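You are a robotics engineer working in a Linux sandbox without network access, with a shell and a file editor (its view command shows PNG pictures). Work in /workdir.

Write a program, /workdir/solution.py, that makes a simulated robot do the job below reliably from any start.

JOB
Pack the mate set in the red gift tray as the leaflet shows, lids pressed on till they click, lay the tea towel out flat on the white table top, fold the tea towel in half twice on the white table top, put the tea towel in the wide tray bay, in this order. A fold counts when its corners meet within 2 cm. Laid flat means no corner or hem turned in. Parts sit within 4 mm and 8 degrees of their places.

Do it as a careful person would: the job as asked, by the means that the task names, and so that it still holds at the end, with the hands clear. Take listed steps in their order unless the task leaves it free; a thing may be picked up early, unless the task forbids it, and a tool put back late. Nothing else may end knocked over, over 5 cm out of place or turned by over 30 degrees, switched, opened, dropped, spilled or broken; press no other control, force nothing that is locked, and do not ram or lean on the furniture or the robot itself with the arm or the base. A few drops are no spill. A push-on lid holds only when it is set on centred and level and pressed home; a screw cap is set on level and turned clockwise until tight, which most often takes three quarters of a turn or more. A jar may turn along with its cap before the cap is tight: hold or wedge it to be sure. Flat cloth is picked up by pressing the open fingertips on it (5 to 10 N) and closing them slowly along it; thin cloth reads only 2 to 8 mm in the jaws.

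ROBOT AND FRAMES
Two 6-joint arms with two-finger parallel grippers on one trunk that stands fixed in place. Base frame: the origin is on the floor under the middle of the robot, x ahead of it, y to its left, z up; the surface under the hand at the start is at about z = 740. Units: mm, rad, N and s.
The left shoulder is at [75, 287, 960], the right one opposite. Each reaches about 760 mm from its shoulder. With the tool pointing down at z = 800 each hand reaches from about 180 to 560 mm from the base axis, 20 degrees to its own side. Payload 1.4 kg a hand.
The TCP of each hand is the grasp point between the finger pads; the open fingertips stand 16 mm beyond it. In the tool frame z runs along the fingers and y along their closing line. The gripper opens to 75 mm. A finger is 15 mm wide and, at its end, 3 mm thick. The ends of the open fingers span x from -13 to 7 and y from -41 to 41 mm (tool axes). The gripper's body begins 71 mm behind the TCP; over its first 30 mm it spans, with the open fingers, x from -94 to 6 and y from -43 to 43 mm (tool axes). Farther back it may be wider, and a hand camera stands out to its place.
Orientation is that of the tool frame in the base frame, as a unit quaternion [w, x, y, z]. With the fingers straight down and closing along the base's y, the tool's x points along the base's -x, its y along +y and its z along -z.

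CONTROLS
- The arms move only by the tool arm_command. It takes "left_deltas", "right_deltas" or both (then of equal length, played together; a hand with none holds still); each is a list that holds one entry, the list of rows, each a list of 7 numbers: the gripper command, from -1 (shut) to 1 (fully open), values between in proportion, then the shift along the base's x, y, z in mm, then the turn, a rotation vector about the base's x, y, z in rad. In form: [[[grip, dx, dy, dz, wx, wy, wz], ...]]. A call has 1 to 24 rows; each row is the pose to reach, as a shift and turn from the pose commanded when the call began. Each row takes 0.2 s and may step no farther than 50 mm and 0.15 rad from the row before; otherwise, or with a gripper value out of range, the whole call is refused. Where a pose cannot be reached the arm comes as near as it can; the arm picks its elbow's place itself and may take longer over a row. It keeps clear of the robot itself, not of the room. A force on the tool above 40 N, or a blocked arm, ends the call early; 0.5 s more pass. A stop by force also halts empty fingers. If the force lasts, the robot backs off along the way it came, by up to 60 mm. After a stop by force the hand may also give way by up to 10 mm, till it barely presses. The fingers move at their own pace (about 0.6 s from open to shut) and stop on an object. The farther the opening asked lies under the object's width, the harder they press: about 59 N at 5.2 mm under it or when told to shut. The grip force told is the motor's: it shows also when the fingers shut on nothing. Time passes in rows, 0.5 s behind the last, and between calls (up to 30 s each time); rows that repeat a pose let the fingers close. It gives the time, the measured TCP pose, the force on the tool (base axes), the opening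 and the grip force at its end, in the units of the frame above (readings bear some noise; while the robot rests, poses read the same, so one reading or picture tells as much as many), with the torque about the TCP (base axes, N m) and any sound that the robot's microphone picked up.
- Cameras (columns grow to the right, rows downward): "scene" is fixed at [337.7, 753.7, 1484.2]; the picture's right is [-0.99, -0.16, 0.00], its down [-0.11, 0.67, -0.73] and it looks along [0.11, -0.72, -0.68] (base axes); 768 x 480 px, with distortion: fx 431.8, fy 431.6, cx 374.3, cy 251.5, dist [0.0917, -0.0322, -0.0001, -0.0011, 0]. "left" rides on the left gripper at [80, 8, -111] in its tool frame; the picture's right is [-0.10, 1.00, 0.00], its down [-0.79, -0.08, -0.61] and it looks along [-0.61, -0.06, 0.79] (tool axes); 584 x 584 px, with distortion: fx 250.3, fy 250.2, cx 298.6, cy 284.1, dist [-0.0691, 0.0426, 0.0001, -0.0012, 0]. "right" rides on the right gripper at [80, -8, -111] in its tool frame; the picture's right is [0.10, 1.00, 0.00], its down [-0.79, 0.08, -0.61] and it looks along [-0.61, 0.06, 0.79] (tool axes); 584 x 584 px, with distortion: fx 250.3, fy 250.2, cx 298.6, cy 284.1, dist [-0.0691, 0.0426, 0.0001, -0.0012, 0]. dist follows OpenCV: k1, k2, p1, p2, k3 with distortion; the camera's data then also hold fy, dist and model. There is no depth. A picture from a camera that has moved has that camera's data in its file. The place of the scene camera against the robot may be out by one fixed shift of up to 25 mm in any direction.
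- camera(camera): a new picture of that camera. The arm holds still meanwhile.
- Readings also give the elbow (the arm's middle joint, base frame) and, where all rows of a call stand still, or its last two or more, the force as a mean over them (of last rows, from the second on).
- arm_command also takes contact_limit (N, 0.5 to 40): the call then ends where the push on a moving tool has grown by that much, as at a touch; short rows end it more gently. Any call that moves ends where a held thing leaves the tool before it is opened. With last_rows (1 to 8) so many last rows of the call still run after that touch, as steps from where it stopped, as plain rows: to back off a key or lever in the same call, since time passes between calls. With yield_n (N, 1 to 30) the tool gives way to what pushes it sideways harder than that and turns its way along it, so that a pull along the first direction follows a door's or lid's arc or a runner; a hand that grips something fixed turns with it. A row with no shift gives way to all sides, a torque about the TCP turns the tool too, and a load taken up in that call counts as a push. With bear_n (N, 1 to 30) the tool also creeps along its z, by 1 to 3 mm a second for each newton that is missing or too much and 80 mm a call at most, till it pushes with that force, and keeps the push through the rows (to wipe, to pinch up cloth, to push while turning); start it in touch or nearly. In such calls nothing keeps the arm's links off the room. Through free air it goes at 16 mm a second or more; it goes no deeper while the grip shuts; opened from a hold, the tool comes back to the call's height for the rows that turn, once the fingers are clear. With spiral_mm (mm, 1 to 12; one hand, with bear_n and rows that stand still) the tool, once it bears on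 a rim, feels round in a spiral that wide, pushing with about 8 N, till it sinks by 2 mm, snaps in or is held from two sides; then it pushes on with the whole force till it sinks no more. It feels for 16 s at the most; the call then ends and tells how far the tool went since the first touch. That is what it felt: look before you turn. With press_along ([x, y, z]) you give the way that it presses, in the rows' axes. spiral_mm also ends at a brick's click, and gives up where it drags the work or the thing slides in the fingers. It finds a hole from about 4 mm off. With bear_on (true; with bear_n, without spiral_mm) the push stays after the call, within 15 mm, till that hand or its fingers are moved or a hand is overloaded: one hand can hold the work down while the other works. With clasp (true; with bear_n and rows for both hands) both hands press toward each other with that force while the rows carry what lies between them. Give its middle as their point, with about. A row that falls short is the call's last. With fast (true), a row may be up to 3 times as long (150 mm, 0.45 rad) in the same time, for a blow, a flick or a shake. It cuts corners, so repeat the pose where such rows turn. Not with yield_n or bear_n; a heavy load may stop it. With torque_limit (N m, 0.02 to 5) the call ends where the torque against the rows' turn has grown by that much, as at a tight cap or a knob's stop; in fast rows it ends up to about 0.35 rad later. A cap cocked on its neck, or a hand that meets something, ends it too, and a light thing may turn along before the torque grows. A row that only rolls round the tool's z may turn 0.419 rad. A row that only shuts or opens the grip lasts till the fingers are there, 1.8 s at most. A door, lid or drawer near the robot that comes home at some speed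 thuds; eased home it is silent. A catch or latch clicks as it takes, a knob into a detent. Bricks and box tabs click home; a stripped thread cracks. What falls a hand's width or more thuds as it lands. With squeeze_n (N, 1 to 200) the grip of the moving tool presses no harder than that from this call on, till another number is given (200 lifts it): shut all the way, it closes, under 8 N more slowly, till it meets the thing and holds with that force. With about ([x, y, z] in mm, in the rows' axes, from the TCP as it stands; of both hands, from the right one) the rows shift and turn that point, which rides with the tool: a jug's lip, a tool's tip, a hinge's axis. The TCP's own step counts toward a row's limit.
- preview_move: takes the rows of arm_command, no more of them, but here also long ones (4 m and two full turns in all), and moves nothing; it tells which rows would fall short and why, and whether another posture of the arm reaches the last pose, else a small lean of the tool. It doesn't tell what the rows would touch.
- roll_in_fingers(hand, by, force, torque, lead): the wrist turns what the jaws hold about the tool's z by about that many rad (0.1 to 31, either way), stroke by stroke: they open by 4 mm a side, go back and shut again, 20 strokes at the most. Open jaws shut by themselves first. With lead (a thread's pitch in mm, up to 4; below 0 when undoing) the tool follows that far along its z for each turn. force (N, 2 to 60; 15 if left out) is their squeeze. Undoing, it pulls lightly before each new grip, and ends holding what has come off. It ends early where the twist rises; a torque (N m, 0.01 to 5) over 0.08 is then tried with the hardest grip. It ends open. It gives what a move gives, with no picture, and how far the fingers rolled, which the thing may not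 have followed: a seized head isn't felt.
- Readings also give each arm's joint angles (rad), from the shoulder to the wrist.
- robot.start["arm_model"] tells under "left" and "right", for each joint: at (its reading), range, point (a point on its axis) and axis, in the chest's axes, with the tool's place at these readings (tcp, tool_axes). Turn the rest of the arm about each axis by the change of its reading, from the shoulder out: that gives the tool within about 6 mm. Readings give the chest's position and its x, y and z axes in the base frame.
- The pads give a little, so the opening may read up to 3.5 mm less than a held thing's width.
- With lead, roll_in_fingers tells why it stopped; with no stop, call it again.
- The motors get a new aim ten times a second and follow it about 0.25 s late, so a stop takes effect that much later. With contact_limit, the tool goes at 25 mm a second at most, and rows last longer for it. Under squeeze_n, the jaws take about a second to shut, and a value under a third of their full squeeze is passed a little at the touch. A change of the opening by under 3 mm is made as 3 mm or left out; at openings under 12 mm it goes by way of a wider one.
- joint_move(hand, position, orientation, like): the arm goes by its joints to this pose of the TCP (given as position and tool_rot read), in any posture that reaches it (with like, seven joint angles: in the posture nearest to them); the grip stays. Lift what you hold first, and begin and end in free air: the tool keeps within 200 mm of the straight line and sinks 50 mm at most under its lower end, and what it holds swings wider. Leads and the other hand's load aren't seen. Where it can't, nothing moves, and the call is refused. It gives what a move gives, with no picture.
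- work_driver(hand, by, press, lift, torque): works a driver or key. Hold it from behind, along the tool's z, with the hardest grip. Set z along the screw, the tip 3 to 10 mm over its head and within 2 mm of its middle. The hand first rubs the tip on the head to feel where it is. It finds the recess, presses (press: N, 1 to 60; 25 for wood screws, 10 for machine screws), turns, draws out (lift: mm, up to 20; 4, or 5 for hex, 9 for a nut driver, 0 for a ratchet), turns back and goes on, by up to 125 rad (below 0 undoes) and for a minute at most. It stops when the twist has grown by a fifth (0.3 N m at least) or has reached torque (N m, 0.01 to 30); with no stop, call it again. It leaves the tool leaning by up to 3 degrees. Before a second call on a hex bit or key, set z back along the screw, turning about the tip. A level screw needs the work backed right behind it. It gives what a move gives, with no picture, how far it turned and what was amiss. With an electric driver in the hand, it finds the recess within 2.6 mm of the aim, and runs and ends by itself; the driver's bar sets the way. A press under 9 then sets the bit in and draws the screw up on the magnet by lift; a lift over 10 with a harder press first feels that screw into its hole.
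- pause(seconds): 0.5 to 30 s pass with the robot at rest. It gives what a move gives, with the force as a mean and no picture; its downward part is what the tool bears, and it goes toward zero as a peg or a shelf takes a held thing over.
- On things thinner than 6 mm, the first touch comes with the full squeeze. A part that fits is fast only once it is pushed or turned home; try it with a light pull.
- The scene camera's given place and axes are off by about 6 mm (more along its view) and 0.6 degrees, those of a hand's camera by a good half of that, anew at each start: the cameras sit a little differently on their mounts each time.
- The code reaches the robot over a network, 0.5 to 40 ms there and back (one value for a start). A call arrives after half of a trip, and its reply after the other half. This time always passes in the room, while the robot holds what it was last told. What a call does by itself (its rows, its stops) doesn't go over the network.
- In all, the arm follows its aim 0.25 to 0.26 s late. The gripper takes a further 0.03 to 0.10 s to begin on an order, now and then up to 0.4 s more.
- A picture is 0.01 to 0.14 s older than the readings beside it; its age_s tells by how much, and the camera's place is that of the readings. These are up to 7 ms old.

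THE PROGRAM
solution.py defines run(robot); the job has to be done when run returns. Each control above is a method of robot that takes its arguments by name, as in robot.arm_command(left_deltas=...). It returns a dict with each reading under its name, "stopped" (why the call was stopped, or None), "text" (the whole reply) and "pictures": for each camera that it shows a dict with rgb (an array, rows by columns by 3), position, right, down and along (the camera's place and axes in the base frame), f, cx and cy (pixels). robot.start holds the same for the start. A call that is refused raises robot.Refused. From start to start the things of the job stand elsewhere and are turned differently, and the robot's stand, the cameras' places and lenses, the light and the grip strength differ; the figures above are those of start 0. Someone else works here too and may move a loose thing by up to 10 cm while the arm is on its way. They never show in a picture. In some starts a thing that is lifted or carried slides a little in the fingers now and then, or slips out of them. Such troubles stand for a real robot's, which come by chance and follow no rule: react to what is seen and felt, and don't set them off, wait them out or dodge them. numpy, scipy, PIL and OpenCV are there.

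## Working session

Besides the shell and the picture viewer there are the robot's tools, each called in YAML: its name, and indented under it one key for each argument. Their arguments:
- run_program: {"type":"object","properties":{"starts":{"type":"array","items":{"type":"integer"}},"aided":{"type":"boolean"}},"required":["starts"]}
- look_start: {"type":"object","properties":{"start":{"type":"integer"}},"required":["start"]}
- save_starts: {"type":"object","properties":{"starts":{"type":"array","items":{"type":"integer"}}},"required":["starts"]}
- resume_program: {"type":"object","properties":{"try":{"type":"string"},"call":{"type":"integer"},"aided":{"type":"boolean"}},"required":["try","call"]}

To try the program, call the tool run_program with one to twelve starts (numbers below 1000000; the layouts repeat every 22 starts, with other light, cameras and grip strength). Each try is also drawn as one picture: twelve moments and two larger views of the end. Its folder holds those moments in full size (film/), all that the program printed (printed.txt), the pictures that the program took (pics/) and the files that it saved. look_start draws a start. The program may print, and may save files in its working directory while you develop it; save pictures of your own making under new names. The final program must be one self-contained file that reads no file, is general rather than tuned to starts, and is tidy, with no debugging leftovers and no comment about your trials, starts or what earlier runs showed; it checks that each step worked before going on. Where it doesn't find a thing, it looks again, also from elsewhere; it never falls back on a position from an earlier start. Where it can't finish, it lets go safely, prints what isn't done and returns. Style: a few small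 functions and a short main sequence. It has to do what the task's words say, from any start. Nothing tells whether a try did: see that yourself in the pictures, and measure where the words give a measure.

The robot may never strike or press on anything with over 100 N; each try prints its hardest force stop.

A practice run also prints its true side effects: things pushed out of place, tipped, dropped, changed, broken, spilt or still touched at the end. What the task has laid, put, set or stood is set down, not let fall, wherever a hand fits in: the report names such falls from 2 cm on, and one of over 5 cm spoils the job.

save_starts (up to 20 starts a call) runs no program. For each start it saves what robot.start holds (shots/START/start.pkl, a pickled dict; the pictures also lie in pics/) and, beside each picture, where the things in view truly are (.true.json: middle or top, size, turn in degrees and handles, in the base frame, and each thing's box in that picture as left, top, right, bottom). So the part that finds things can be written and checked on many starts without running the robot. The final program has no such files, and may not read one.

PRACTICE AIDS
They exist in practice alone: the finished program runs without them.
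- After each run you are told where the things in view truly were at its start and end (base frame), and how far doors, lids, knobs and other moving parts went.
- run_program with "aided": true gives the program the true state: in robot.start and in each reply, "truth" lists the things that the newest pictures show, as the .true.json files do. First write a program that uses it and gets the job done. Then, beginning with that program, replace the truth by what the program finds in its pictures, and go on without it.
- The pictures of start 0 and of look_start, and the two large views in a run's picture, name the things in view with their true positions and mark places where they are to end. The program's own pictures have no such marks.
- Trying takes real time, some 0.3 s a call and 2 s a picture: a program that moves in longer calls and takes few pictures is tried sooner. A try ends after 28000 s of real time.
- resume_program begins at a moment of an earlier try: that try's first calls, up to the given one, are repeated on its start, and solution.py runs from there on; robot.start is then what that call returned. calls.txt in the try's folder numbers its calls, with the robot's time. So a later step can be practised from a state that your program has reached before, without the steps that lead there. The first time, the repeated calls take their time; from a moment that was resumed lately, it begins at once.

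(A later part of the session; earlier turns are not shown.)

```bash
cd /workdir; mkdir -p dev; cat > dev/sum.py <<'E'
import json,pickle,numpy as np
for i in range(40):
    T={}
    for c in ('scene','left','right'):
        for t in json.load(open(f'shots/{i}/pics/000_{c}.true.json'))['things']: T[t['name']]=t
    s=pickle.load(open(f'shots/{i}/start.pkl','rb'))
    print('==',i,'L',s['left_position'],'R',s['right_position'],'cam',s['pictures']['scene']['position'],s['pictures']['scene']['f'],s['pictures']['left']['f'])
    if i<22:
      for n,t in T.items():
        print('   ',n,t.get('centre',t.get('top')),t.get('size'),t.get('yaw'),t.get('lies_open',''),t.get('top_z',''))
E
python3 dev/sum.py | head -400; python3 -c "
import cv2,scipy,numpy,PIL;print(cv2.__version__,scipy.__version__,numpy.__version__,PIL.__version__)"; python3 -c "import mujoco"; python3 -c "import matplotlib"; python3 -c "import numba"; ls /usr/local/lib/python3.13/site-packages
```

```text
== 0 L [253.3, 99.6, 1019.3] R [247.5, -487.4, 974.0] cam [ 337.7  753.7 1484.2] 431.8 250.3
    green yerba tin [650.0, -295.0, 789.0] [55.0, 55.0, 86.0] -90.0  
    pink sugar tin [650.0, -375.0, 789.0] [55.0, 55.0, 86.0] -90.0  
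    orange coffee tin [650.0, -215.0, 789.0] [55.0, 55.0, 86.0] -90.0  
    wooden mate cup [675.0, -500.0, 785.0] [55.0, 52.0, 79.0] 43.0  
    steel drinking straw [567.0, -509.0, 770.0] [155.0, 15.0, 15.0] -90.0  
    green tin lid [568.0, -215.0, 754.0] [56.0, 56.0, 16.0] -90.0  
    pink tin lid [568.0, -295.0, 754.0] [56.0, 56.0, 16.0] -90.0  
    orange tin lid [568.0, -375.0, 754.0] [56.0, 56.0, 16.0] -90.0  
    tea towel [382.0, 142.0, 766.0] None None 0.17 822.0
    white table top [570.0, -90.0, 740.0] [1210.0, 790.0] -90.0  
    wide tray bay [360.0, -301.0, 745.0] [234.0, 290.0] -90.0  
    red gift tray [360.0, -390.0, 757.0] [425.0, 300.0, 35.0] -90.0  
    mate set board [610.0, -390.0, 758.0] [430.0, 160.0, 36.0] -90.0  
== 1 L [263.3, 70.0, 1016.7] R [255.7, -474.4, 1023.1] cam [ 236.2 1400.  1978.8] 660.8 250.3
    green yerba tin [655.0, -244.0, 787.0] [55.0, 55.0, 86.0] -5.0  
    pink sugar tin [600.0, -325.0, 789.0] [55.0, 55.0, 86.0] -90.0  
    orange coffee tin [634.0, -424.0, 789.0] [55.0, 55.0, 86.0] -105.0  
    wooden mate cup [594.0, -520.0, 785.0] [55.0, 52.0, 79.0] 111.0  
    steel drinking straw [517.0, -459.0, 770.0] [155.0, 15.0, 15.0] -90.0  
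    green tin lid [518.0, -165.0, 754.0] [56.0, 56.0, 16.0] -90.0  
    pink tin lid [518.0, -245.0, 754.0] [56.0, 56.0, 16.0] -90.0  
    orange tin lid [518.0, -325.0, 754.0] [56.0, 56.0, 16.0] -90.0  
    tea towel [335.0, 210.0, 766.0] None None 0.16 825.0
    white table top [520.0, -40.0, 740.0] [1210.0, 790.0] -90.0  
    wide tray bay [310.0, -251.0, 745.0] [234.0, 290.0] -90.0  
    red gift tray [310.0, -340.0, 757.0] [425.0, 300.0, 35.0] -90.0  
    mate set board [560.0, -340.0, 758.0] [430.0, 160.0, 36.0] -90.0  
== 2 L [307.3, 126.7, 959.3] R [253.0, -470.2, 1002.5] cam [-519.   796.8 2225.9] 660.8 250.3
    green yerba tin [600.0, -245.0, 789.0] [55.0, 55.0, 86.0] -90.0  
    pink sugar tin [617.0, -336.0, 789.0] [55.0, 55.0, 86.0] -146.0  
    orange coffee tin [602.0, -134.0, 789.0] [55.0, 55.0, 86.0] 124.0  
    wooden mate cup [633.0, -499.0, 785.0] [55.0, 52.0, 79.0] -156.0  
    steel drinking straw [518.0, -459.0, 770.0] [155.0, 15.0, 15.0] -90.0  
    green tin lid [518.0, -165.0, 754.0] [56.0, 56.0, 16.0] -90.0  
    pink tin lid [518.0, -245.0, 754.0] [56.0, 56.0, 16.0] -90.0  
    orange tin lid [518.0, -325.0, 754.0] [56.0, 56.0, 16.0] -90.0  
    tea towel [377.0, 155.0, 764.0] None None 0.18 819.0
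    white table top [520.0, -40.0, 740.0] [1210.0, 790.0] -90.0  
    wide tray bay [310.0, -251.0, 745.0] [234.0, 290.0] -90.0  
    red gift tray [310.0, -340.0, 757.0] [425.0, 300.0, 35.0] -90.0  
    mate set board [560.0, -340.0, 758.0] [430.0, 160.0, 36.0] -90.0  
    mate set leaflet [736.0, 167.0, 873.0] [420.0, 193.0, 265.0] -82.0  
== 3 L [271.3, 40.1, 959.7] R [271.1, -578.8, 960.4] cam [ 156.4 -424.7 1776.5] 578.5 250.3
    green yerba tin [656.0, -364.0, 787.0] [55.0, 55.0, 86.0] 65.0  
    pink sugar tin [577.0, -576.0, 789.0] [55.0, 55.0, 86.0] 74.0  
    orange coffee tin [618.0, -161.0, 787.0] [55.0, 55.0, 86.0] 132.0  
    wooden mate cup [600.0, -465.0, 785.0] [55.0, 52.0, 79.0] -90.0  
    steel drinking straw [517.0, -510.0, 770.0] [155.0, 15.0, 15.0] -90.0  
    green tin lid [518.0, -215.0, 754.0] [56.0, 56.0, 16.0] -90.0  
    pink tin lid [518.0, -295.0, 754.0] [56.0, 56.0, 16.0] -90.0  
    orange tin lid [518.0, -375.0, 754.0] [56.0, 56.0, 16.0] -90.0  
    tea towel [360.0, 95.0, 769.0] None None 0.17 825.0
    white table top [520.0, -90.0, 740.0] [1210.0, 790.0] -90.0  
    wide tray bay [310.0, -301.0, 745.0] [234.0, 290.0] -90.0  
    red gift tray [310.0, -390.0, 757.0] [425.0, 300.0, 35.0] -90.0  
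    mate set board [560.0, -390.0, 758.0] [430.0, 160.0, 36.0] -90.0  
== 4 L [309.5, 129.2, 1006.5] R [269.9, -453.1, 958.3] cam [ 208.4 -835.  1927.8] 607.7 250.3
    green yerba tin [592.0, -232.0, 789.0] [55.0, 55.0, 86.0] -16.0  
    pink sugar tin [566.0, -465.0, 789.0] [55.0, 55.0, 86.0] 86.0  
    orange coffee tin [628.0, -91.0, 789.0] [55.0, 55.0, 86.0] 49.0  
    wooden mate cup [636.0, -323.0, 785.0] [55.0, 52.0, 79.0] -68.0  
    steel drinking straw [515.0, -420.0, 770.0] [155.0, 15.0, 15.0] -90.0  
    green tin lid [516.0, -125.0, 754.0] [56.0, 56.0, 16.0] -90.0  
    pink tin lid [516.0, -205.0, 754.0] [56.0, 56.0, 16.0] -90.0  
    orange tin lid [516.0, -285.0, 754.0] [56.0, 56.0, 16.0] -90.0  
    tea towel [365.0, 202.0, 764.0] None None 0.19 819.0
    white table top [520.0, 10.0, 740.0] [1210.0, 790.0] -90.0  
    wide tray bay [310.0, -201.0, 745.0] [234.0, 290.0] -90.0  
    red gift tray [310.0, -290.0, 757.0] [425.0, 300.0, 35.0] -90.0  
    mate set board [558.0, -300.0, 758.0] [430.0, 160.0, 36.0] -90.0  
    mate set leaflet [697.0, 200.0, 873.0] [420.0, 193.0, 265.0] -76.0  
== 5 L [313.3, 112.3, 990.4] R [254.3, -476.2, 1003.9] cam [-326.2  812.  2267.6] 660.8 250.3
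    green yerba tin [632.0, -253.0, 789.0] [55.0, 55.0, 86.0] -157.0  
    pink sugar tin [595.0, -361.0, 789.0] [55.0, 55.0, 86.0] -1.0  
    orange coffee tin [600.0, -169.0, 789.0] [55.0, 55.0, 86.0] -90.0  
    wooden mate cup [570.0, -456.0, 785.0] [55.0, 52.0, 79.0] -109.0  
    steel drinking straw [516.0, -464.0, 770.0] [155.0, 15.0, 15.0] -90.0  
    green tin lid [518.0, -169.0, 754.0] [56.0, 56.0, 16.0] -90.0  
    pink tin lid [517.0, -249.0, 754.0] [56.0, 56.0, 16.0] -90.0  
    orange tin lid [517.0, -329.0, 754.0] [56.0, 56.0, 16.0] -90.0  
    tea towel [332.0, 164.0, 763.0] None None 0.18 816.0
    white table top [520.0, -40.0, 740.0] [1210.0, 790.0] -90.0  
    wide tray bay [310.0, -251.0, 745.0] [234.0, 290.0] -90.0  
    red gift tray [310.0, -340.0, 757.0] [425.0, 300.0, 35.0] -90.0  
    mate set board [559.0, -344.0, 758.0] [430.0, 160.0, 36.0] -90.0  
== 6 L [258.1, 88.2, 1029.0] R [264.0, -465.4, 973.3] cam [ 331.4 1068.  1771.2] 627.4 250.3
    green yerba tin [600.0, -245.0, 789.0] [55.0, 55.0, 86.0] -90.0  
    pink sugar tin [632.0, -364.0, 789.0] [55.0, 55.0, 86.0] 147.0  
    orange coffee tin [600.0, -165.0, 789.0] [55.0, 55.0, 86.0] -90.0  
    wooden mate cup [637.0, -480.0, 785.0] [55.0, 52.0, 79.0] -118.0  
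    steel drinking straw [518.0, -459.0, 770.0] [155.0, 15.0, 15.0] -90.0  
    green tin lid [518.0, -165.0, 754.0] [56.0, 56.0, 16.0] -90.0  
    pink tin lid [518.0, -245.0, 754.0] [56.0, 56.0, 16.0] -90.0  
    orange tin lid [518.0, -325.0, 754.0] [56.0, 56.0, 16.0] -90.0  
    tea towel [408.0, 182.0, 765.0] None None 0.18 819.0
    white table top [520.0, -40.0, 740.0] [1210.0, 790.0] -90.0  
    wide tray bay [310.0, -251.0, 745.0] [234.0, 290.0] -90.0  
    red gift tray [310.0, -340.0, 757.0] [425.0, 300.0, 35.0] -90.0  
    mate set board [560.0, -340.0, 758.0] [430.0, 160.0, 36.0] -90.0  
== 7 L [295.7, 157.7, 988.1] R [264.4, -465.9, 957.7] cam [  42.4 -157.6 2112.1] 660.8 250.3
    green yerba tin [653.0, -193.0, 787.0] [55.0, 55.0, 86.0] 25.0  
    pink sugar tin [600.0, -275.0, 789.0] [55.0, 55.0, 86.0] -90.0  
    orange coffee tin [618.0, -63.0, 787.0] [55.0, 55.0, 86.0] 147.0  
    wooden mate cup [575.0, -405.0, 785.0] [55.0, 52.0, 79.0] 17.0  
    steel drinking straw [517.0, -410.0, 770.0] [155.0, 15.0, 15.0] -90.0  
    green tin lid [518.0, -115.0, 754.0] [56.0, 56.0, 16.0] -90.0  
    pink tin lid [518.0, -195.0, 754.0] [56.0, 56.0, 16.0] -90.0  
    orange tin lid [518.0, -275.0, 754.0] [56.0, 56.0, 16.0] -90.0  
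    tea towel [388.0, 191.0, 763.0] None None 0.19 820.0
    white table top [520.0, 10.0, 740.0] [1210.0, 790.0] -90.0  
    wide tray bay [310.0, -201.0, 745.0] [234.0, 290.0] -90.0  
    red gift tray [310.0, -290.0, 757.0] [425.0, 300.0, 35.0] -90.0  
    mate set board [560.0, -290.0, 758.0] [430.0, 160.0, 36.0] -90.0  
== 8 L [267.8, 59.3, 1011.0] R [245.3, -482.8, 997.8] cam [ 103.6  755.5 1421. ] 472.7 250.3
    green yerba tin [600.0, -295.0, 789.0] [55.0, 55.0, 86.0] -90.0  
    pink sugar tin [652.0, -375.0, 787.0] [55.0, 55.0, 86.0] 88.0  
    orange coffee tin [633.0, -177.0, 789.0] [55.0, 55.0, 86.0] 21.0  
    wooden mate cup [585.0, -514.0, 785.0] [55.0, 52.0, 79.0] 179.0  
    steel drinking straw [517.0, -509.0, 770.0] [155.0, 15.0, 15.0] -90.0  
    green tin lid [511.0, -178.0, 754.0] [56.0, 56.0, 16.0] 0.0  
    pink tin lid [518.0, -295.0, 754.0] [56.0, 56.0, 16.0] -90.0  
    orange tin lid [518.0, -375.0, 754.0] [56.0, 56.0, 16.0] -90.0  
    tea towel [377.0, 111.0, 766.0] None None 0.17 824.0
    white table top [520.0, -90.0, 740.0] [1210.0, 790.0] -90.0  
    wide tray bay [310.0, -301.0, 745.0] [234.0, 290.0] -90.0  
    red gift tray [310.0, -390.0, 757.0] [425.0, 300.0, 35.0] -90.0  
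    mate set board [560.0, -390.0, 758.0] [430.0, 160.0, 36.0] -90.0  
== 9 L [273.3, 21.6, 987.0] R [258.0, -586.5, 960.5] cam [ 116.2  384.7 1684.2] 456.4 250.3
    green yerba tin [596.0, -503.0, 789.0] [55.0, 55.0, 86.0] -16.0  
    pink sugar tin [600.0, -325.0, 789.0] [55.0, 55.0, 86.0] -90.0  
    orange coffee tin [607.0, -113.0, 787.0] [55.0, 55.0, 86.0] -124.0  
    wooden mate cup [627.0, -405.0, 785.0] [55.0, 52.0, 79.0] -103.0  
    steel drinking straw [517.0, -460.0, 770.0] [155.0, 15.0, 15.0] -90.0  
    green tin lid [518.0, -165.0, 754.0] [56.0, 56.0, 16.0] -90.0  
    pink tin lid [613.0, -246.0, 754.0] [56.0, 56.0, 16.0] 74.0  
    orange tin lid [518.0, -325.0, 754.0] [56.0, 56.0, 16.0] -90.0  
    tea towel [350.0, 132.0, 766.0] None None 0.19 821.0
    white table top [520.0, -40.0, 740.0] [1210.0, 790.0] -90.0  
    wide tray bay [310.0, -251.0, 745.0] [234.0, 290.0] -90.0  
    red gift tray [310.0, -340.0, 757.0] [425.0, 300.0, 35.0] -90.0  
    mate set board [560.0, -340.0, 758.0] [430.0, 160.0, 36.0] -90.0  
== 10 L [269.5, 48.7, 960.2] R [202.4, -522.9, 979.4] cam [ 343.6  505.5 1564.7] 489.6 250.3
    green yerba tin [600.0, -295.0, 789.0] [55.0, 55.0, 86.0] -90.0  
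    pink sugar tin [632.0, -442.0, 789.0] [55.0, 55.0, 86.0] 76.0  
    orange coffee tin [624.0, -193.0, 789.0] [55.0, 55.0, 86.0] 11.0  
    wooden mate cup [653.0, -540.0, 783.0] [55.0, 52.0, 79.0] -80.0  
    steel drinking straw [517.0, -509.0, 770.0] [155.0, 15.0, 15.0] -90.0  
    green tin lid [518.0, -215.0, 754.0] [56.0, 56.0, 16.0] -90.0  
    pink tin lid [518.0, -295.0, 754.0] [56.0, 56.0, 16.0] -90.0  
    orange tin lid [518.0, -375.0, 754.0] [56.0, 56.0, 16.0] -90.0  
    tea towel [400.0, 82.0, 764.0] None None 0.18 818.0
    white table top [520.0, -90.0, 740.0] [1210.0, 790.0] -90.0  
    wide tray bay [310.0, -301.0, 745.0] [234.0, 290.0] -90.0  
    red gift tray [310.0, -390.0, 757.0] [425.0, 300.0, 35.0] -90.0  
    mate set leaflet [693.0, 92.0, 873.0] [420.0, 193.0, 265.0] -104.0  
    mate set board [560.0, -390.0, 758.0] [430.0, 160.0, 36.0] -90.0  
== 11 L [310.4, 120.1, 959.5] R [256.1, -475.1, 958.3] cam [ 246.4  730.5 1453.2] 516.9 250.3
    green yerba tin [595.0, -453.0, 789.0] [55.0, 55.0, 86.0] -136.0  
    pink sugar tin [600.0, -275.0, 789.0] [55.0, 55.0, 86.0] -90.0  
    orange coffee tin [618.0, -90.0, 789.0] [55.0, 55.0, 86.0] 9.0  
    wooden mate cup [600.0, -365.0, 785.0] [55.0, 52.0, 79.0] -90.0  
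    steel drinking straw [517.0, -409.0, 770.0] [155.0, 15.0, 15.0] -90.0  
    green tin lid [518.0, -115.0, 754.0] [56.0, 56.0, 16.0] -90.0  
    pink tin lid [548.0, -199.0, 754.0] [56.0, 56.0, 16.0] 1.0  
    orange tin lid [637.0, -188.0, 754.0] [56.0, 56.0, 16.0] 23.0  
    tea towel [351.0, 199.0, 766.0] None None 0.19 820.0
    white table top [520.0, 10.0, 740.0] [1210.0, 790.0] -90.0  
    wide tray bay [310.0, -201.0, 745.0] [234.0, 290.0] -90.0  
    red gift tray [310.0, -290.0, 757.0] [425.0, 300.0, 35.0] -90.0  
    mate set board [560.0, -290.0, 758.0] [430.0, 160.0, 36.0] -90.0  
== 12 L [314.1, 110.0, 976.1] R [243.8, -484.9, 1015.5] cam [-216.2  669.2 1892.1] 602.5 250.3
    green yerba tin [600.0, -295.0, 789.0] [55.0, 55.0, 86.0] -90.0  
    pink sugar tin [600.0, -375.0, 789.0] [55.0, 55.0, 86.0] -90.0  
    orange coffee tin [600.0, -215.0, 789.0] [55.0, 55.0, 86.0] -90.0  
    wooden mate cup [656.0, -498.0, 783.0] [55.0, 52.0, 79.0] -96.0  
    steel drinking straw [518.0, -509.0, 770.0] [155.0, 15.0, 15.0] -90.0  
    green tin lid [516.0, -168.0, 753.0] [56.0, 56.0, 16.0] 18.0  
    pink tin lid [518.0, -295.0, 754.0] [56.0, 56.0, 16.0] -90.0  
    orange tin lid [518.0, -375.0, 754.0] [56.0, 56.0, 16.0] -90.0  
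    tea towel [409.0, 132.0, 764.0] None None 0.18 817.0
    white table top [520.0, -90.0, 740.0] [1210.0, 790.0] -90.0  
    wide tray bay [310.0, -301.0, 745.0] [234.0, 290.0] -90.0  
    red gift tray [310.0, -390.0, 757.0] [425.0, 300.0, 35.0] -90.0  
    mate set board [560.0, -390.0, 758.0] [430.0, 160.0, 36.0] -90.0  
== 13 L [262.9, 77.1, 975.7] R [244.4, -484.6, 1007.9] cam [  67.7  249.5 2210.8] 560.0 250.3
    green yerba tin [600.0, -295.0, 789.0] [55.0, 55.0, 86.0] -90.0  
    pink sugar tin [631.0, -385.0, 789.0] [55.0, 55.0, 86.0] -131.0  
    orange coffee tin [600.0, -215.0, 789.0] [55.0, 55.0, 86.0] -90.0  
    wooden mate cup [606.0, -536.0, 785.0] [55.0, 52.0, 79.0] 92.0  
    steel drinking straw [518.0, -509.0, 770.0] [155.0, 15.0, 15.0] -90.0  
    green tin lid [518.0, -215.0, 754.0] [56.0, 56.0, 16.0] -90.0  
    pink tin lid [518.0, -295.0, 754.0] [56.0, 56.0, 16.0] -90.0  
    orange tin lid [528.0, -364.0, 754.0] [56.0, 56.0, 16.0] 89.0  
    tea towel [346.0, 151.0, 764.0] None None 0.18 818.0
    white table top [520.0, -90.0, 740.0] [1210.0, 790.0] -90.0  
    wide tray bay [310.0, -301.0, 745.0] [234.0, 290.0] -90.0  
    red gift tray [310.0, -390.0, 757.0] [425.0, 300.0, 35.0] -90.0  
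    mate set board [560.0, -390.0, 758.0] [430.0, 160.0, 36.0] -90.0  
== 14 L [313.9, 117.4, 974.7] R [245.5, -484.5, 973.6] cam [-286.7  766.4 2322.1] 660.8 250.3
    green yerba tin [600.0, -295.0, 789.0] [55.0, 55.0, 86.0] -90.0  
    pink sugar tin [600.0, -375.0, 789.0] [55.0, 55.0, 86.0] -90.0  
    orange coffee tin [623.0, -177.0, 789.0] [55.0, 55.0, 86.0] 111.0  
    wooden mate cup [622.0, -505.0, 785.0] [55.0, 52.0, 79.0] 90.0  
    steel drinking straw [518.0, -509.0, 770.0] [155.0, 15.0, 15.0] -90.0  
    green tin lid [518.0, -215.0, 754.0] [56.0, 56.0, 16.0] -90.0  
    pink tin lid [518.0, -295.0, 754.0] [56.0, 56.0, 16.0] -90.0  
    orange tin lid [518.0, -375.0, 754.0] [56.0, 56.0, 16.0] -90.0  
    tea towel [384.0, 158.0, 764.0] None None 0.2 819.0
    white table top [520.0, -90.0, 740.0] [1210.0, 790.0] -90.0  
    wide tray bay [310.0, -301.0, 745.0] [234.0, 290.0] -90.0  
    red gift tray [310.0, -390.0, 757.0] [425.0, 300.0, 35.0] -90.0  
    mate set board [560.0, -390.0, 758.0] [430.0, 160.0, 36.0] -90.0  
    mate set leaflet [728.0, 95.0, 873.0] [420.0, 193.0, 265.0] -85.0  
== 15 L [268.9, 53.5, 975.5] R [243.3, -485.4, 1026.6] cam [ -362.5 -1708.   2274.7] 660.8 250.3
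    green yerba tin [600.0, -295.0, 789.0] [55.0, 55.0, 86.0] -90.0  
    pink sugar tin [600.0, -375.0, 789.0] [55.0, 55.0, 86.0] -90.0  
    orange coffee tin [600.0, -215.0, 789.0] [55.0, 55.0, 86.0] -90.0  
    wooden mate cup [582.0, -500.0, 785.0] [55.0, 52.0, 79.0] -41.0  
    steel drinking straw [517.0, -509.0, 770.0] [155.0, 15.0, 15.0] -90.0  
    green tin lid [518.0, -215.0, 754.0] [56.0, 56.0, 16.0] -90.0  
    pink tin lid [518.0, -295.0, 754.0] [56.0, 56.0, 16.0] -90.0  
    orange tin lid [518.0, -375.0, 754.0] [56.0, 56.0, 16.0] -90.0  
    tea towel [364.0, 148.0, 765.0] None None 0.17 820.0
    white table top [520.0, -90.0, 740.0] [1210.0, 790.0] -90.0  
    wide tray bay [310.0, -301.0, 745.0] [234.0, 290.0] -90.0  
    red gift tray [310.0, -390.0, 757.0] [425.0, 300.0, 35.0] -90.0  
    mate set board [560.0, -390.0, 758.0] [430.0, 160.0, 36.0] -90.0  
== 16 L [266.7, 63.3, 975.3] R [247.1, -482.2, 1015.5] cam [ 163.1  761.1 1501.8] 447.1 250.3
    green yerba tin [609.0, -250.0, 789.0] [55.0, 55.0, 86.0] -163.0  
    pink sugar tin [600.0, -375.0, 789.0] [55.0, 55.0, 86.0] -90.0  
    orange coffee tin [621.0, -161.0, 787.0] [55.0, 55.0, 86.0] -3.0  
    wooden mate cup [583.0, -549.0, 785.0] [55.0, 52.0, 79.0] 60.0  
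    steel drinking straw [517.0, -510.0, 770.0] [155.0, 15.0, 15.0] -90.0  
    green tin lid [541.0, -169.0, 753.0] [56.0, 56.0, 16.0] -95.0  
    pink tin lid [518.0, -295.0, 754.0] [56.0, 56.0, 16.0] -90.0  
    orange tin lid [594.0, -463.0, 754.0] [56.0, 56.0, 16.0] -94.0  
    tea towel [387.0, 150.0, 763.0] None None 0.18 815.0
    white table top [520.0, -90.0, 740.0] [1210.0, 790.0] -90.0  
    wide tray bay [310.0, -301.0, 745.0] [234.0, 290.0] -90.0  
    red gift tray [310.0, -390.0, 757.0] [425.0, 300.0, 35.0] -90.0  
    mate set board [560.0, -390.0, 758.0] [430.0, 160.0, 36.0] -90.0  
== 17 L [264.3, 68.5, 975.6] R [246.9, -487.0, 974.6] cam [ 169.2 -710.1 1704.7] 486.1 250.3
    green yerba tin [600.0, -295.0, 789.0] [55.0, 55.0, 86.0] -90.0  
    pink sugar tin [600.0, -375.0, 789.0] [55.0, 55.0, 86.0] -90.0  
    orange coffee tin [637.0, -181.0, 789.0] [55.0, 55.0, 86.0] 86.0  
    wooden mate cup [632.0, -545.0, 785.0] [55.0, 52.0, 79.0] 55.0  
    steel drinking straw [517.0, -509.0, 770.0] [155.0, 15.0, 15.0] -90.0  
    green tin lid [518.0, -215.0, 754.0] [56.0, 56.0, 16.0] -90.0  
    pink tin lid [518.0, -295.0, 754.0] [56.0, 56.0, 16.0] -90.0  
    orange tin lid [518.0, -375.0, 754.0] [56.0, 56.0, 16.0] -90.0  
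    tea towel [343.0, 123.0, 765.0] None None 0.18 823.0
    white table top [520.0, -90.0, 740.0] [1210.0, 790.0] -90.0  
    wide tray bay [310.0, -301.0, 745.0] [234.0, 290.0] -90.0  
    red gift tray [310.0, -390.0, 757.0] [425.0, 300.0, 35.0] -90.0  
    mate set board [560.0, -390.0, 758.0] [430.0, 160.0, 36.0] -90.0  
== 18 L [266.4, 55.1, 959.7] R [231.9, -493.4, 1007.6] cam [  13.9 1080.2 1591.6] 660.8 250.3
    green yerba tin [631.0, -288.0, 789.0] [55.0, 55.0, 86.0] 2.0  
    pink sugar tin [630.0, -375.0, 789.0] [55.0, 55.0, 86.0] -144.0  
    orange coffee tin [608.0, -165.0, 788.0] [55.0, 55.0, 86.0] -22.0  
    wooden mate cup [604.0, -465.0, 785.0] [55.0, 52.0, 79.0] -90.0  
    steel drinking straw [522.0, -510.0, 770.0] [155.0, 15.0, 15.0] -90.0  
    green tin lid [522.0, -185.0, 754.0] [56.0, 56.0, 16.0] -22.0  
    pink tin lid [520.0, -378.0, 754.0] [56.0, 56.0, 16.0] -94.0  
    orange tin lid [599.0, -547.0, 754.0] [56.0, 56.0, 16.0] -131.0  
    tea towel [344.0, 97.0, 764.0] None None 0.19 821.0
    white table top [520.0, -90.0, 740.0] [1210.0, 790.0] -90.0  
    wide tray bay [310.0, -301.0, 745.0] [234.0, 290.0] -90.0  
    red gift tray [310.0, -390.0, 757.0] [425.0, 300.0, 35.0] -90.0  
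    mate set board [564.0, -390.0, 758.0] [430.0, 160.0, 36.0] -90.0  
== 19 L [263.1, 78.2, 998.5] R [245.2, -482.7, 993.8] cam [  42.4 -867.8 2013.4] 660.8 250.3
    green yerba tin [600.0, -295.0, 789.0] [55.0, 55.0, 86.0] -90.0  
    pink sugar tin [651.0, -376.0, 787.0] [55.0, 55.0, 86.0] 154.0  
    orange coffee tin [619.0, -163.0, 787.0] [55.0, 55.0, 86.0] 173.0  
    wooden mate cup [651.0, -550.0, 784.0] [55.0, 52.0, 79.0] 120.0  
    steel drinking straw [517.0, -510.0, 770.0] [155.0, 15.0, 15.0] -90.0  
    green tin lid [525.0, -184.0, 754.0] [56.0, 56.0, 16.0] 175.0  
    pink tin lid [518.0, -295.0, 754.0] [56.0, 56.0, 16.0] -90.0  
    orange tin lid [518.0, -375.0, 754.0] [56.0, 56.0, 16.0] -90.0  
    tea towel [408.0, 121.0, 766.0] None None 0.18 813.0
    white table top [520.0, -90.0, 740.0] [1210.0, 790.0] -90.0  
    wide tray bay [310.0, -301.0, 745.0] [234.0, 290.0] -90.0  
    red gift tray [310.0, -390.0, 757.0] [425.0, 300.0, 35.0] -90.0  
    mate set board [560.0, -390.0, 758.0] [430.0, 160.0, 36.0] -90.0  
== 20 L [270.9, 42.4, 996.0] R [234.2, -493.4, 959.2] cam [  -99.8 -1410.4  1891.9] 660.8 250.3
    green yerba tin [600.0, -295.0, 789.0] [55.0, 55.0, 86.0] -90.0  
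    pink sugar tin [634.0, -407.0, 789.0] [55.0, 55.0, 86.0] 28.0  
    orange coffee tin [593.0, -190.0, 789.0] [55.0, 55.0, 86.0] -80.0  
    wooden mate cup [633.0, -484.0, 785.0] [55.0, 52.0, 79.0] 2.0  
    steel drinking straw [517.0, -509.0, 770.0] [155.0, 15.0, 15.0] -90.0  
    green tin lid [518.0, -215.0, 754.0] [56.0, 56.0, 16.0] -90.0  
    pink tin lid [518.0, -295.0, 754.0] [56.0, 56.0, 16.0] -90.0  
    orange tin lid [518.0, -375.0, 754.0] [56.0, 56.0, 16.0] -90.0  
    tea towel [397.0, 107.0, 767.0] None None 0.16 823.0
    white table top [520.0, -90.0, 740.0] [1210.0, 790.0] -90.0  
    wide tray bay [310.0, -301.0, 745.0] [234.0, 290.0] -90.0  
    red gift tray [310.0, -390.0, 757.0] [425.0, 300.0, 35.0] -90.0  
    mate set board [560.0, -390.0, 758.0] [430.0, 160.0, 36.0] -90.0  
== 21 L [260.9, 76.8, 1012.9] R [244.1, -489.4, 973.7] cam [  261.9 -1163.5  1673.9] 598.0 250.3
    green yerba tin [629.0, -301.0, 789.0] [55.0, 55.0, 86.0] -98.0  
    pink sugar tin [655.0, -388.0, 787.0] [55.0, 55.0, 86.0] 154.0  
    orange coffee tin [610.0, -222.0, 789.0] [55.0, 55.0, 86.0] -101.0  
    wooden mate cup [615.0, -492.0, 785.0] [55.0, 52.0, 79.0] -33.0  
    steel drinking straw [517.0, -509.0, 770.0] [155.0, 15.0, 15.0] -90.0  
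    green tin lid [520.0, -167.0, 753.0] [56.0, 56.0, 16.0] 124.0  
    pink tin lid [518.0, -295.0, 754.0] [56.0, 56.0, 16.0] -90.0  
    orange tin lid [518.0, -375.0, 754.0] [56.0, 56.0, 16.0] -90.0  
    tea towel [337.0, 114.0, 765.0] None None 0.19 819.0
    white table top [520.0, -90.0, 740.0] [1210.0, 790.0] -90.0  
    wide tray bay [310.0, -301.0, 745.0] [234.0, 290.0] -90.0  
    red gift tray [310.0, -390.0, 757.0] [425.0, 300.0, 35.0] -90.0  
    mate set board [560.0, -390.0, 758.0] [430.0, 160.0, 36.0] -90.0  
== 22 L [266.5, 56.0, 975.9] R [246.8, -486.0, 973.9] cam [ 230.5  790.4 1944.1] 536.9 250.3
== 23 L [262.4, 73.7, 976.1] R [254.6, -472.6, 973.5] cam [-215.5 1721.2 2260.9] 660.8 250.3
== 24 L [259.6, 81.4, 1008.7] R [314.4, -535.4, 959.9] cam [  67.8  263.4 1855.6] 429.6 250.3
== 25 L [273.1, 29.0, 959.9] R [270.8, -578.1, 960.4] cam [ 168.9 -256.4 1815. ] 643.0 250.3
== 26 L [311.9, 115.6, 960.2] R [269.5, -452.6, 958.4] cam [ 301.1 -577.  1696. ] 425.7 250.3
== 27 L [314.1, 110.1, 960.2] R [253.1, -474.6, 957.5] cam [ 210.9 -574.2 1701.1] 443.8 250.3
== 28 L [297.5, 150.5, 975.5] R [262.8, -465.0, 973.9] cam [ 310.1 1028.4 1818.1] 599.6 250.3
== 29 L [250.3, 107.2, 1017.5] R [264.7, -463.9, 957.3] cam [ 229.6 -591.1 1612.2] 442.5 250.3
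== 30 L [314.0, 117.9, 975.6] R [247.4, -487.2, 1013.7] cam [ 183.2 -901.4 1412.7] 619.7 250.3
== 31 L [272.8, 25.6, 960.5] R [258.3, -587.1, 960.7] cam [ 209.   607.  1506.8] 505.1 250.3
== 32 L [271.2, 38.6, 960.3] R [292.9, -316.0, 1006.1] cam [  77.7  858.4 1631.6] 660.8 250.3
== 33 L [322.2, 87.1, 959.8] R [255.1, -472.4, 1009.2] cam [ -60.4 1000.4 2182.4] 660.8 250.3
== 34 L [316.7, 105.6, 976.1] R [243.9, -484.6, 973.6] cam [  78.3 -876.6 1954.7] 660.8 250.3
== 35 L [313.4, 113.9, 975.9] R [243.9, -484.7, 973.8] cam [-502.6  854.2 2145.8] 660.8 250.3
== 36 L [263.3, 69.1, 975.3] R [245.3, -484.8, 1008.1] cam [ -17.3  391.5 1730.3] 429.9 250.3
== 37 L [265.2, 70.6, 975.3] R [243.7, -484.5, 972.9] cam [ 175.4  710.4 1535.6] 420.4 250.3
== 38 L [319.1, 99.7, 975.7] R [326.8, -221.2, 975.3] cam [ -796.1 -2532.8  1813.6] 660.8 250.3
== 39 L [260.6, 88.1, 1019.5] R [246.5, -486.5, 974.5] cam [  73.4  912.8 1106.8] 660.8 250.3
4.12.0 1.16.1 2.3.5 12.3.0Traceback (most recent call last):
  File "<string>", line 1, in <module>
    import matplotlib
ModuleNotFoundError: No module named 'matplotlib'
Traceback (most recent call last):
  File "<string>", line 1, in <module>
    import numba
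ModuleNotFoundError: No module named 'numba'
```

```bash
cd /workdir; cat > dev/mont.py <<'E'
import sys,cv2,numpy as np
def mont(files,out,cols=3,w=None,labels=None):
    ims=[cv2.imread(f) if isinstance(f,str) else f for f in files]
    if w: ims=[cv2.resize(i,(w,int(round(i.shape[0]*w/i.shape[1]))),interpolation=cv2.INTER_AREA) for i in ims]
    H=max(i.shape[0] for i in ims);W=max(i.shape[1] for i in ims)
    rows=(len(ims)+cols-1)//cols
    M=np.zeros((rows*H,cols*W,3),np.uint8)
    for k,i in enumerate(ims):
        i=i.copy()
        lab=labels[k] if labels else (files[k].split('/')[-1][:-4] if isinstance(files[k],str) else str(k))
        cv2.putText(i,str(lab),(4,16),0,0.55,(0,0,0),3);cv2.putText(i,str(lab),(4,16),0,0.55,(0,255,255),1)
        M[k//cols*H:k//cols*H+i.shape[0],k%cols*W:k%cols*W+i.shape[1]]=i
    cv2.imwrite(out,M)
if __name__=='__main__':
    out,cols,w=sys.argv[1],int(sys.argv[2]),int(sys.argv[3])
    mont(sys.argv[4:],out,cols,w or None)
E
mkdir -p v; cd dev; python3 -c "
from mont import *
mont([f'../shots/{i}/pics/000_scene.png' for i in range(1,13)],'../v/a.png',3,640,list(range(1,13)))
mont([f'../shots/{i}/pics/000_scene.png' for i in range(13,25)],'../v/b.png',3,640,list(range(13,25)))
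"
```

```text
(no output)
```

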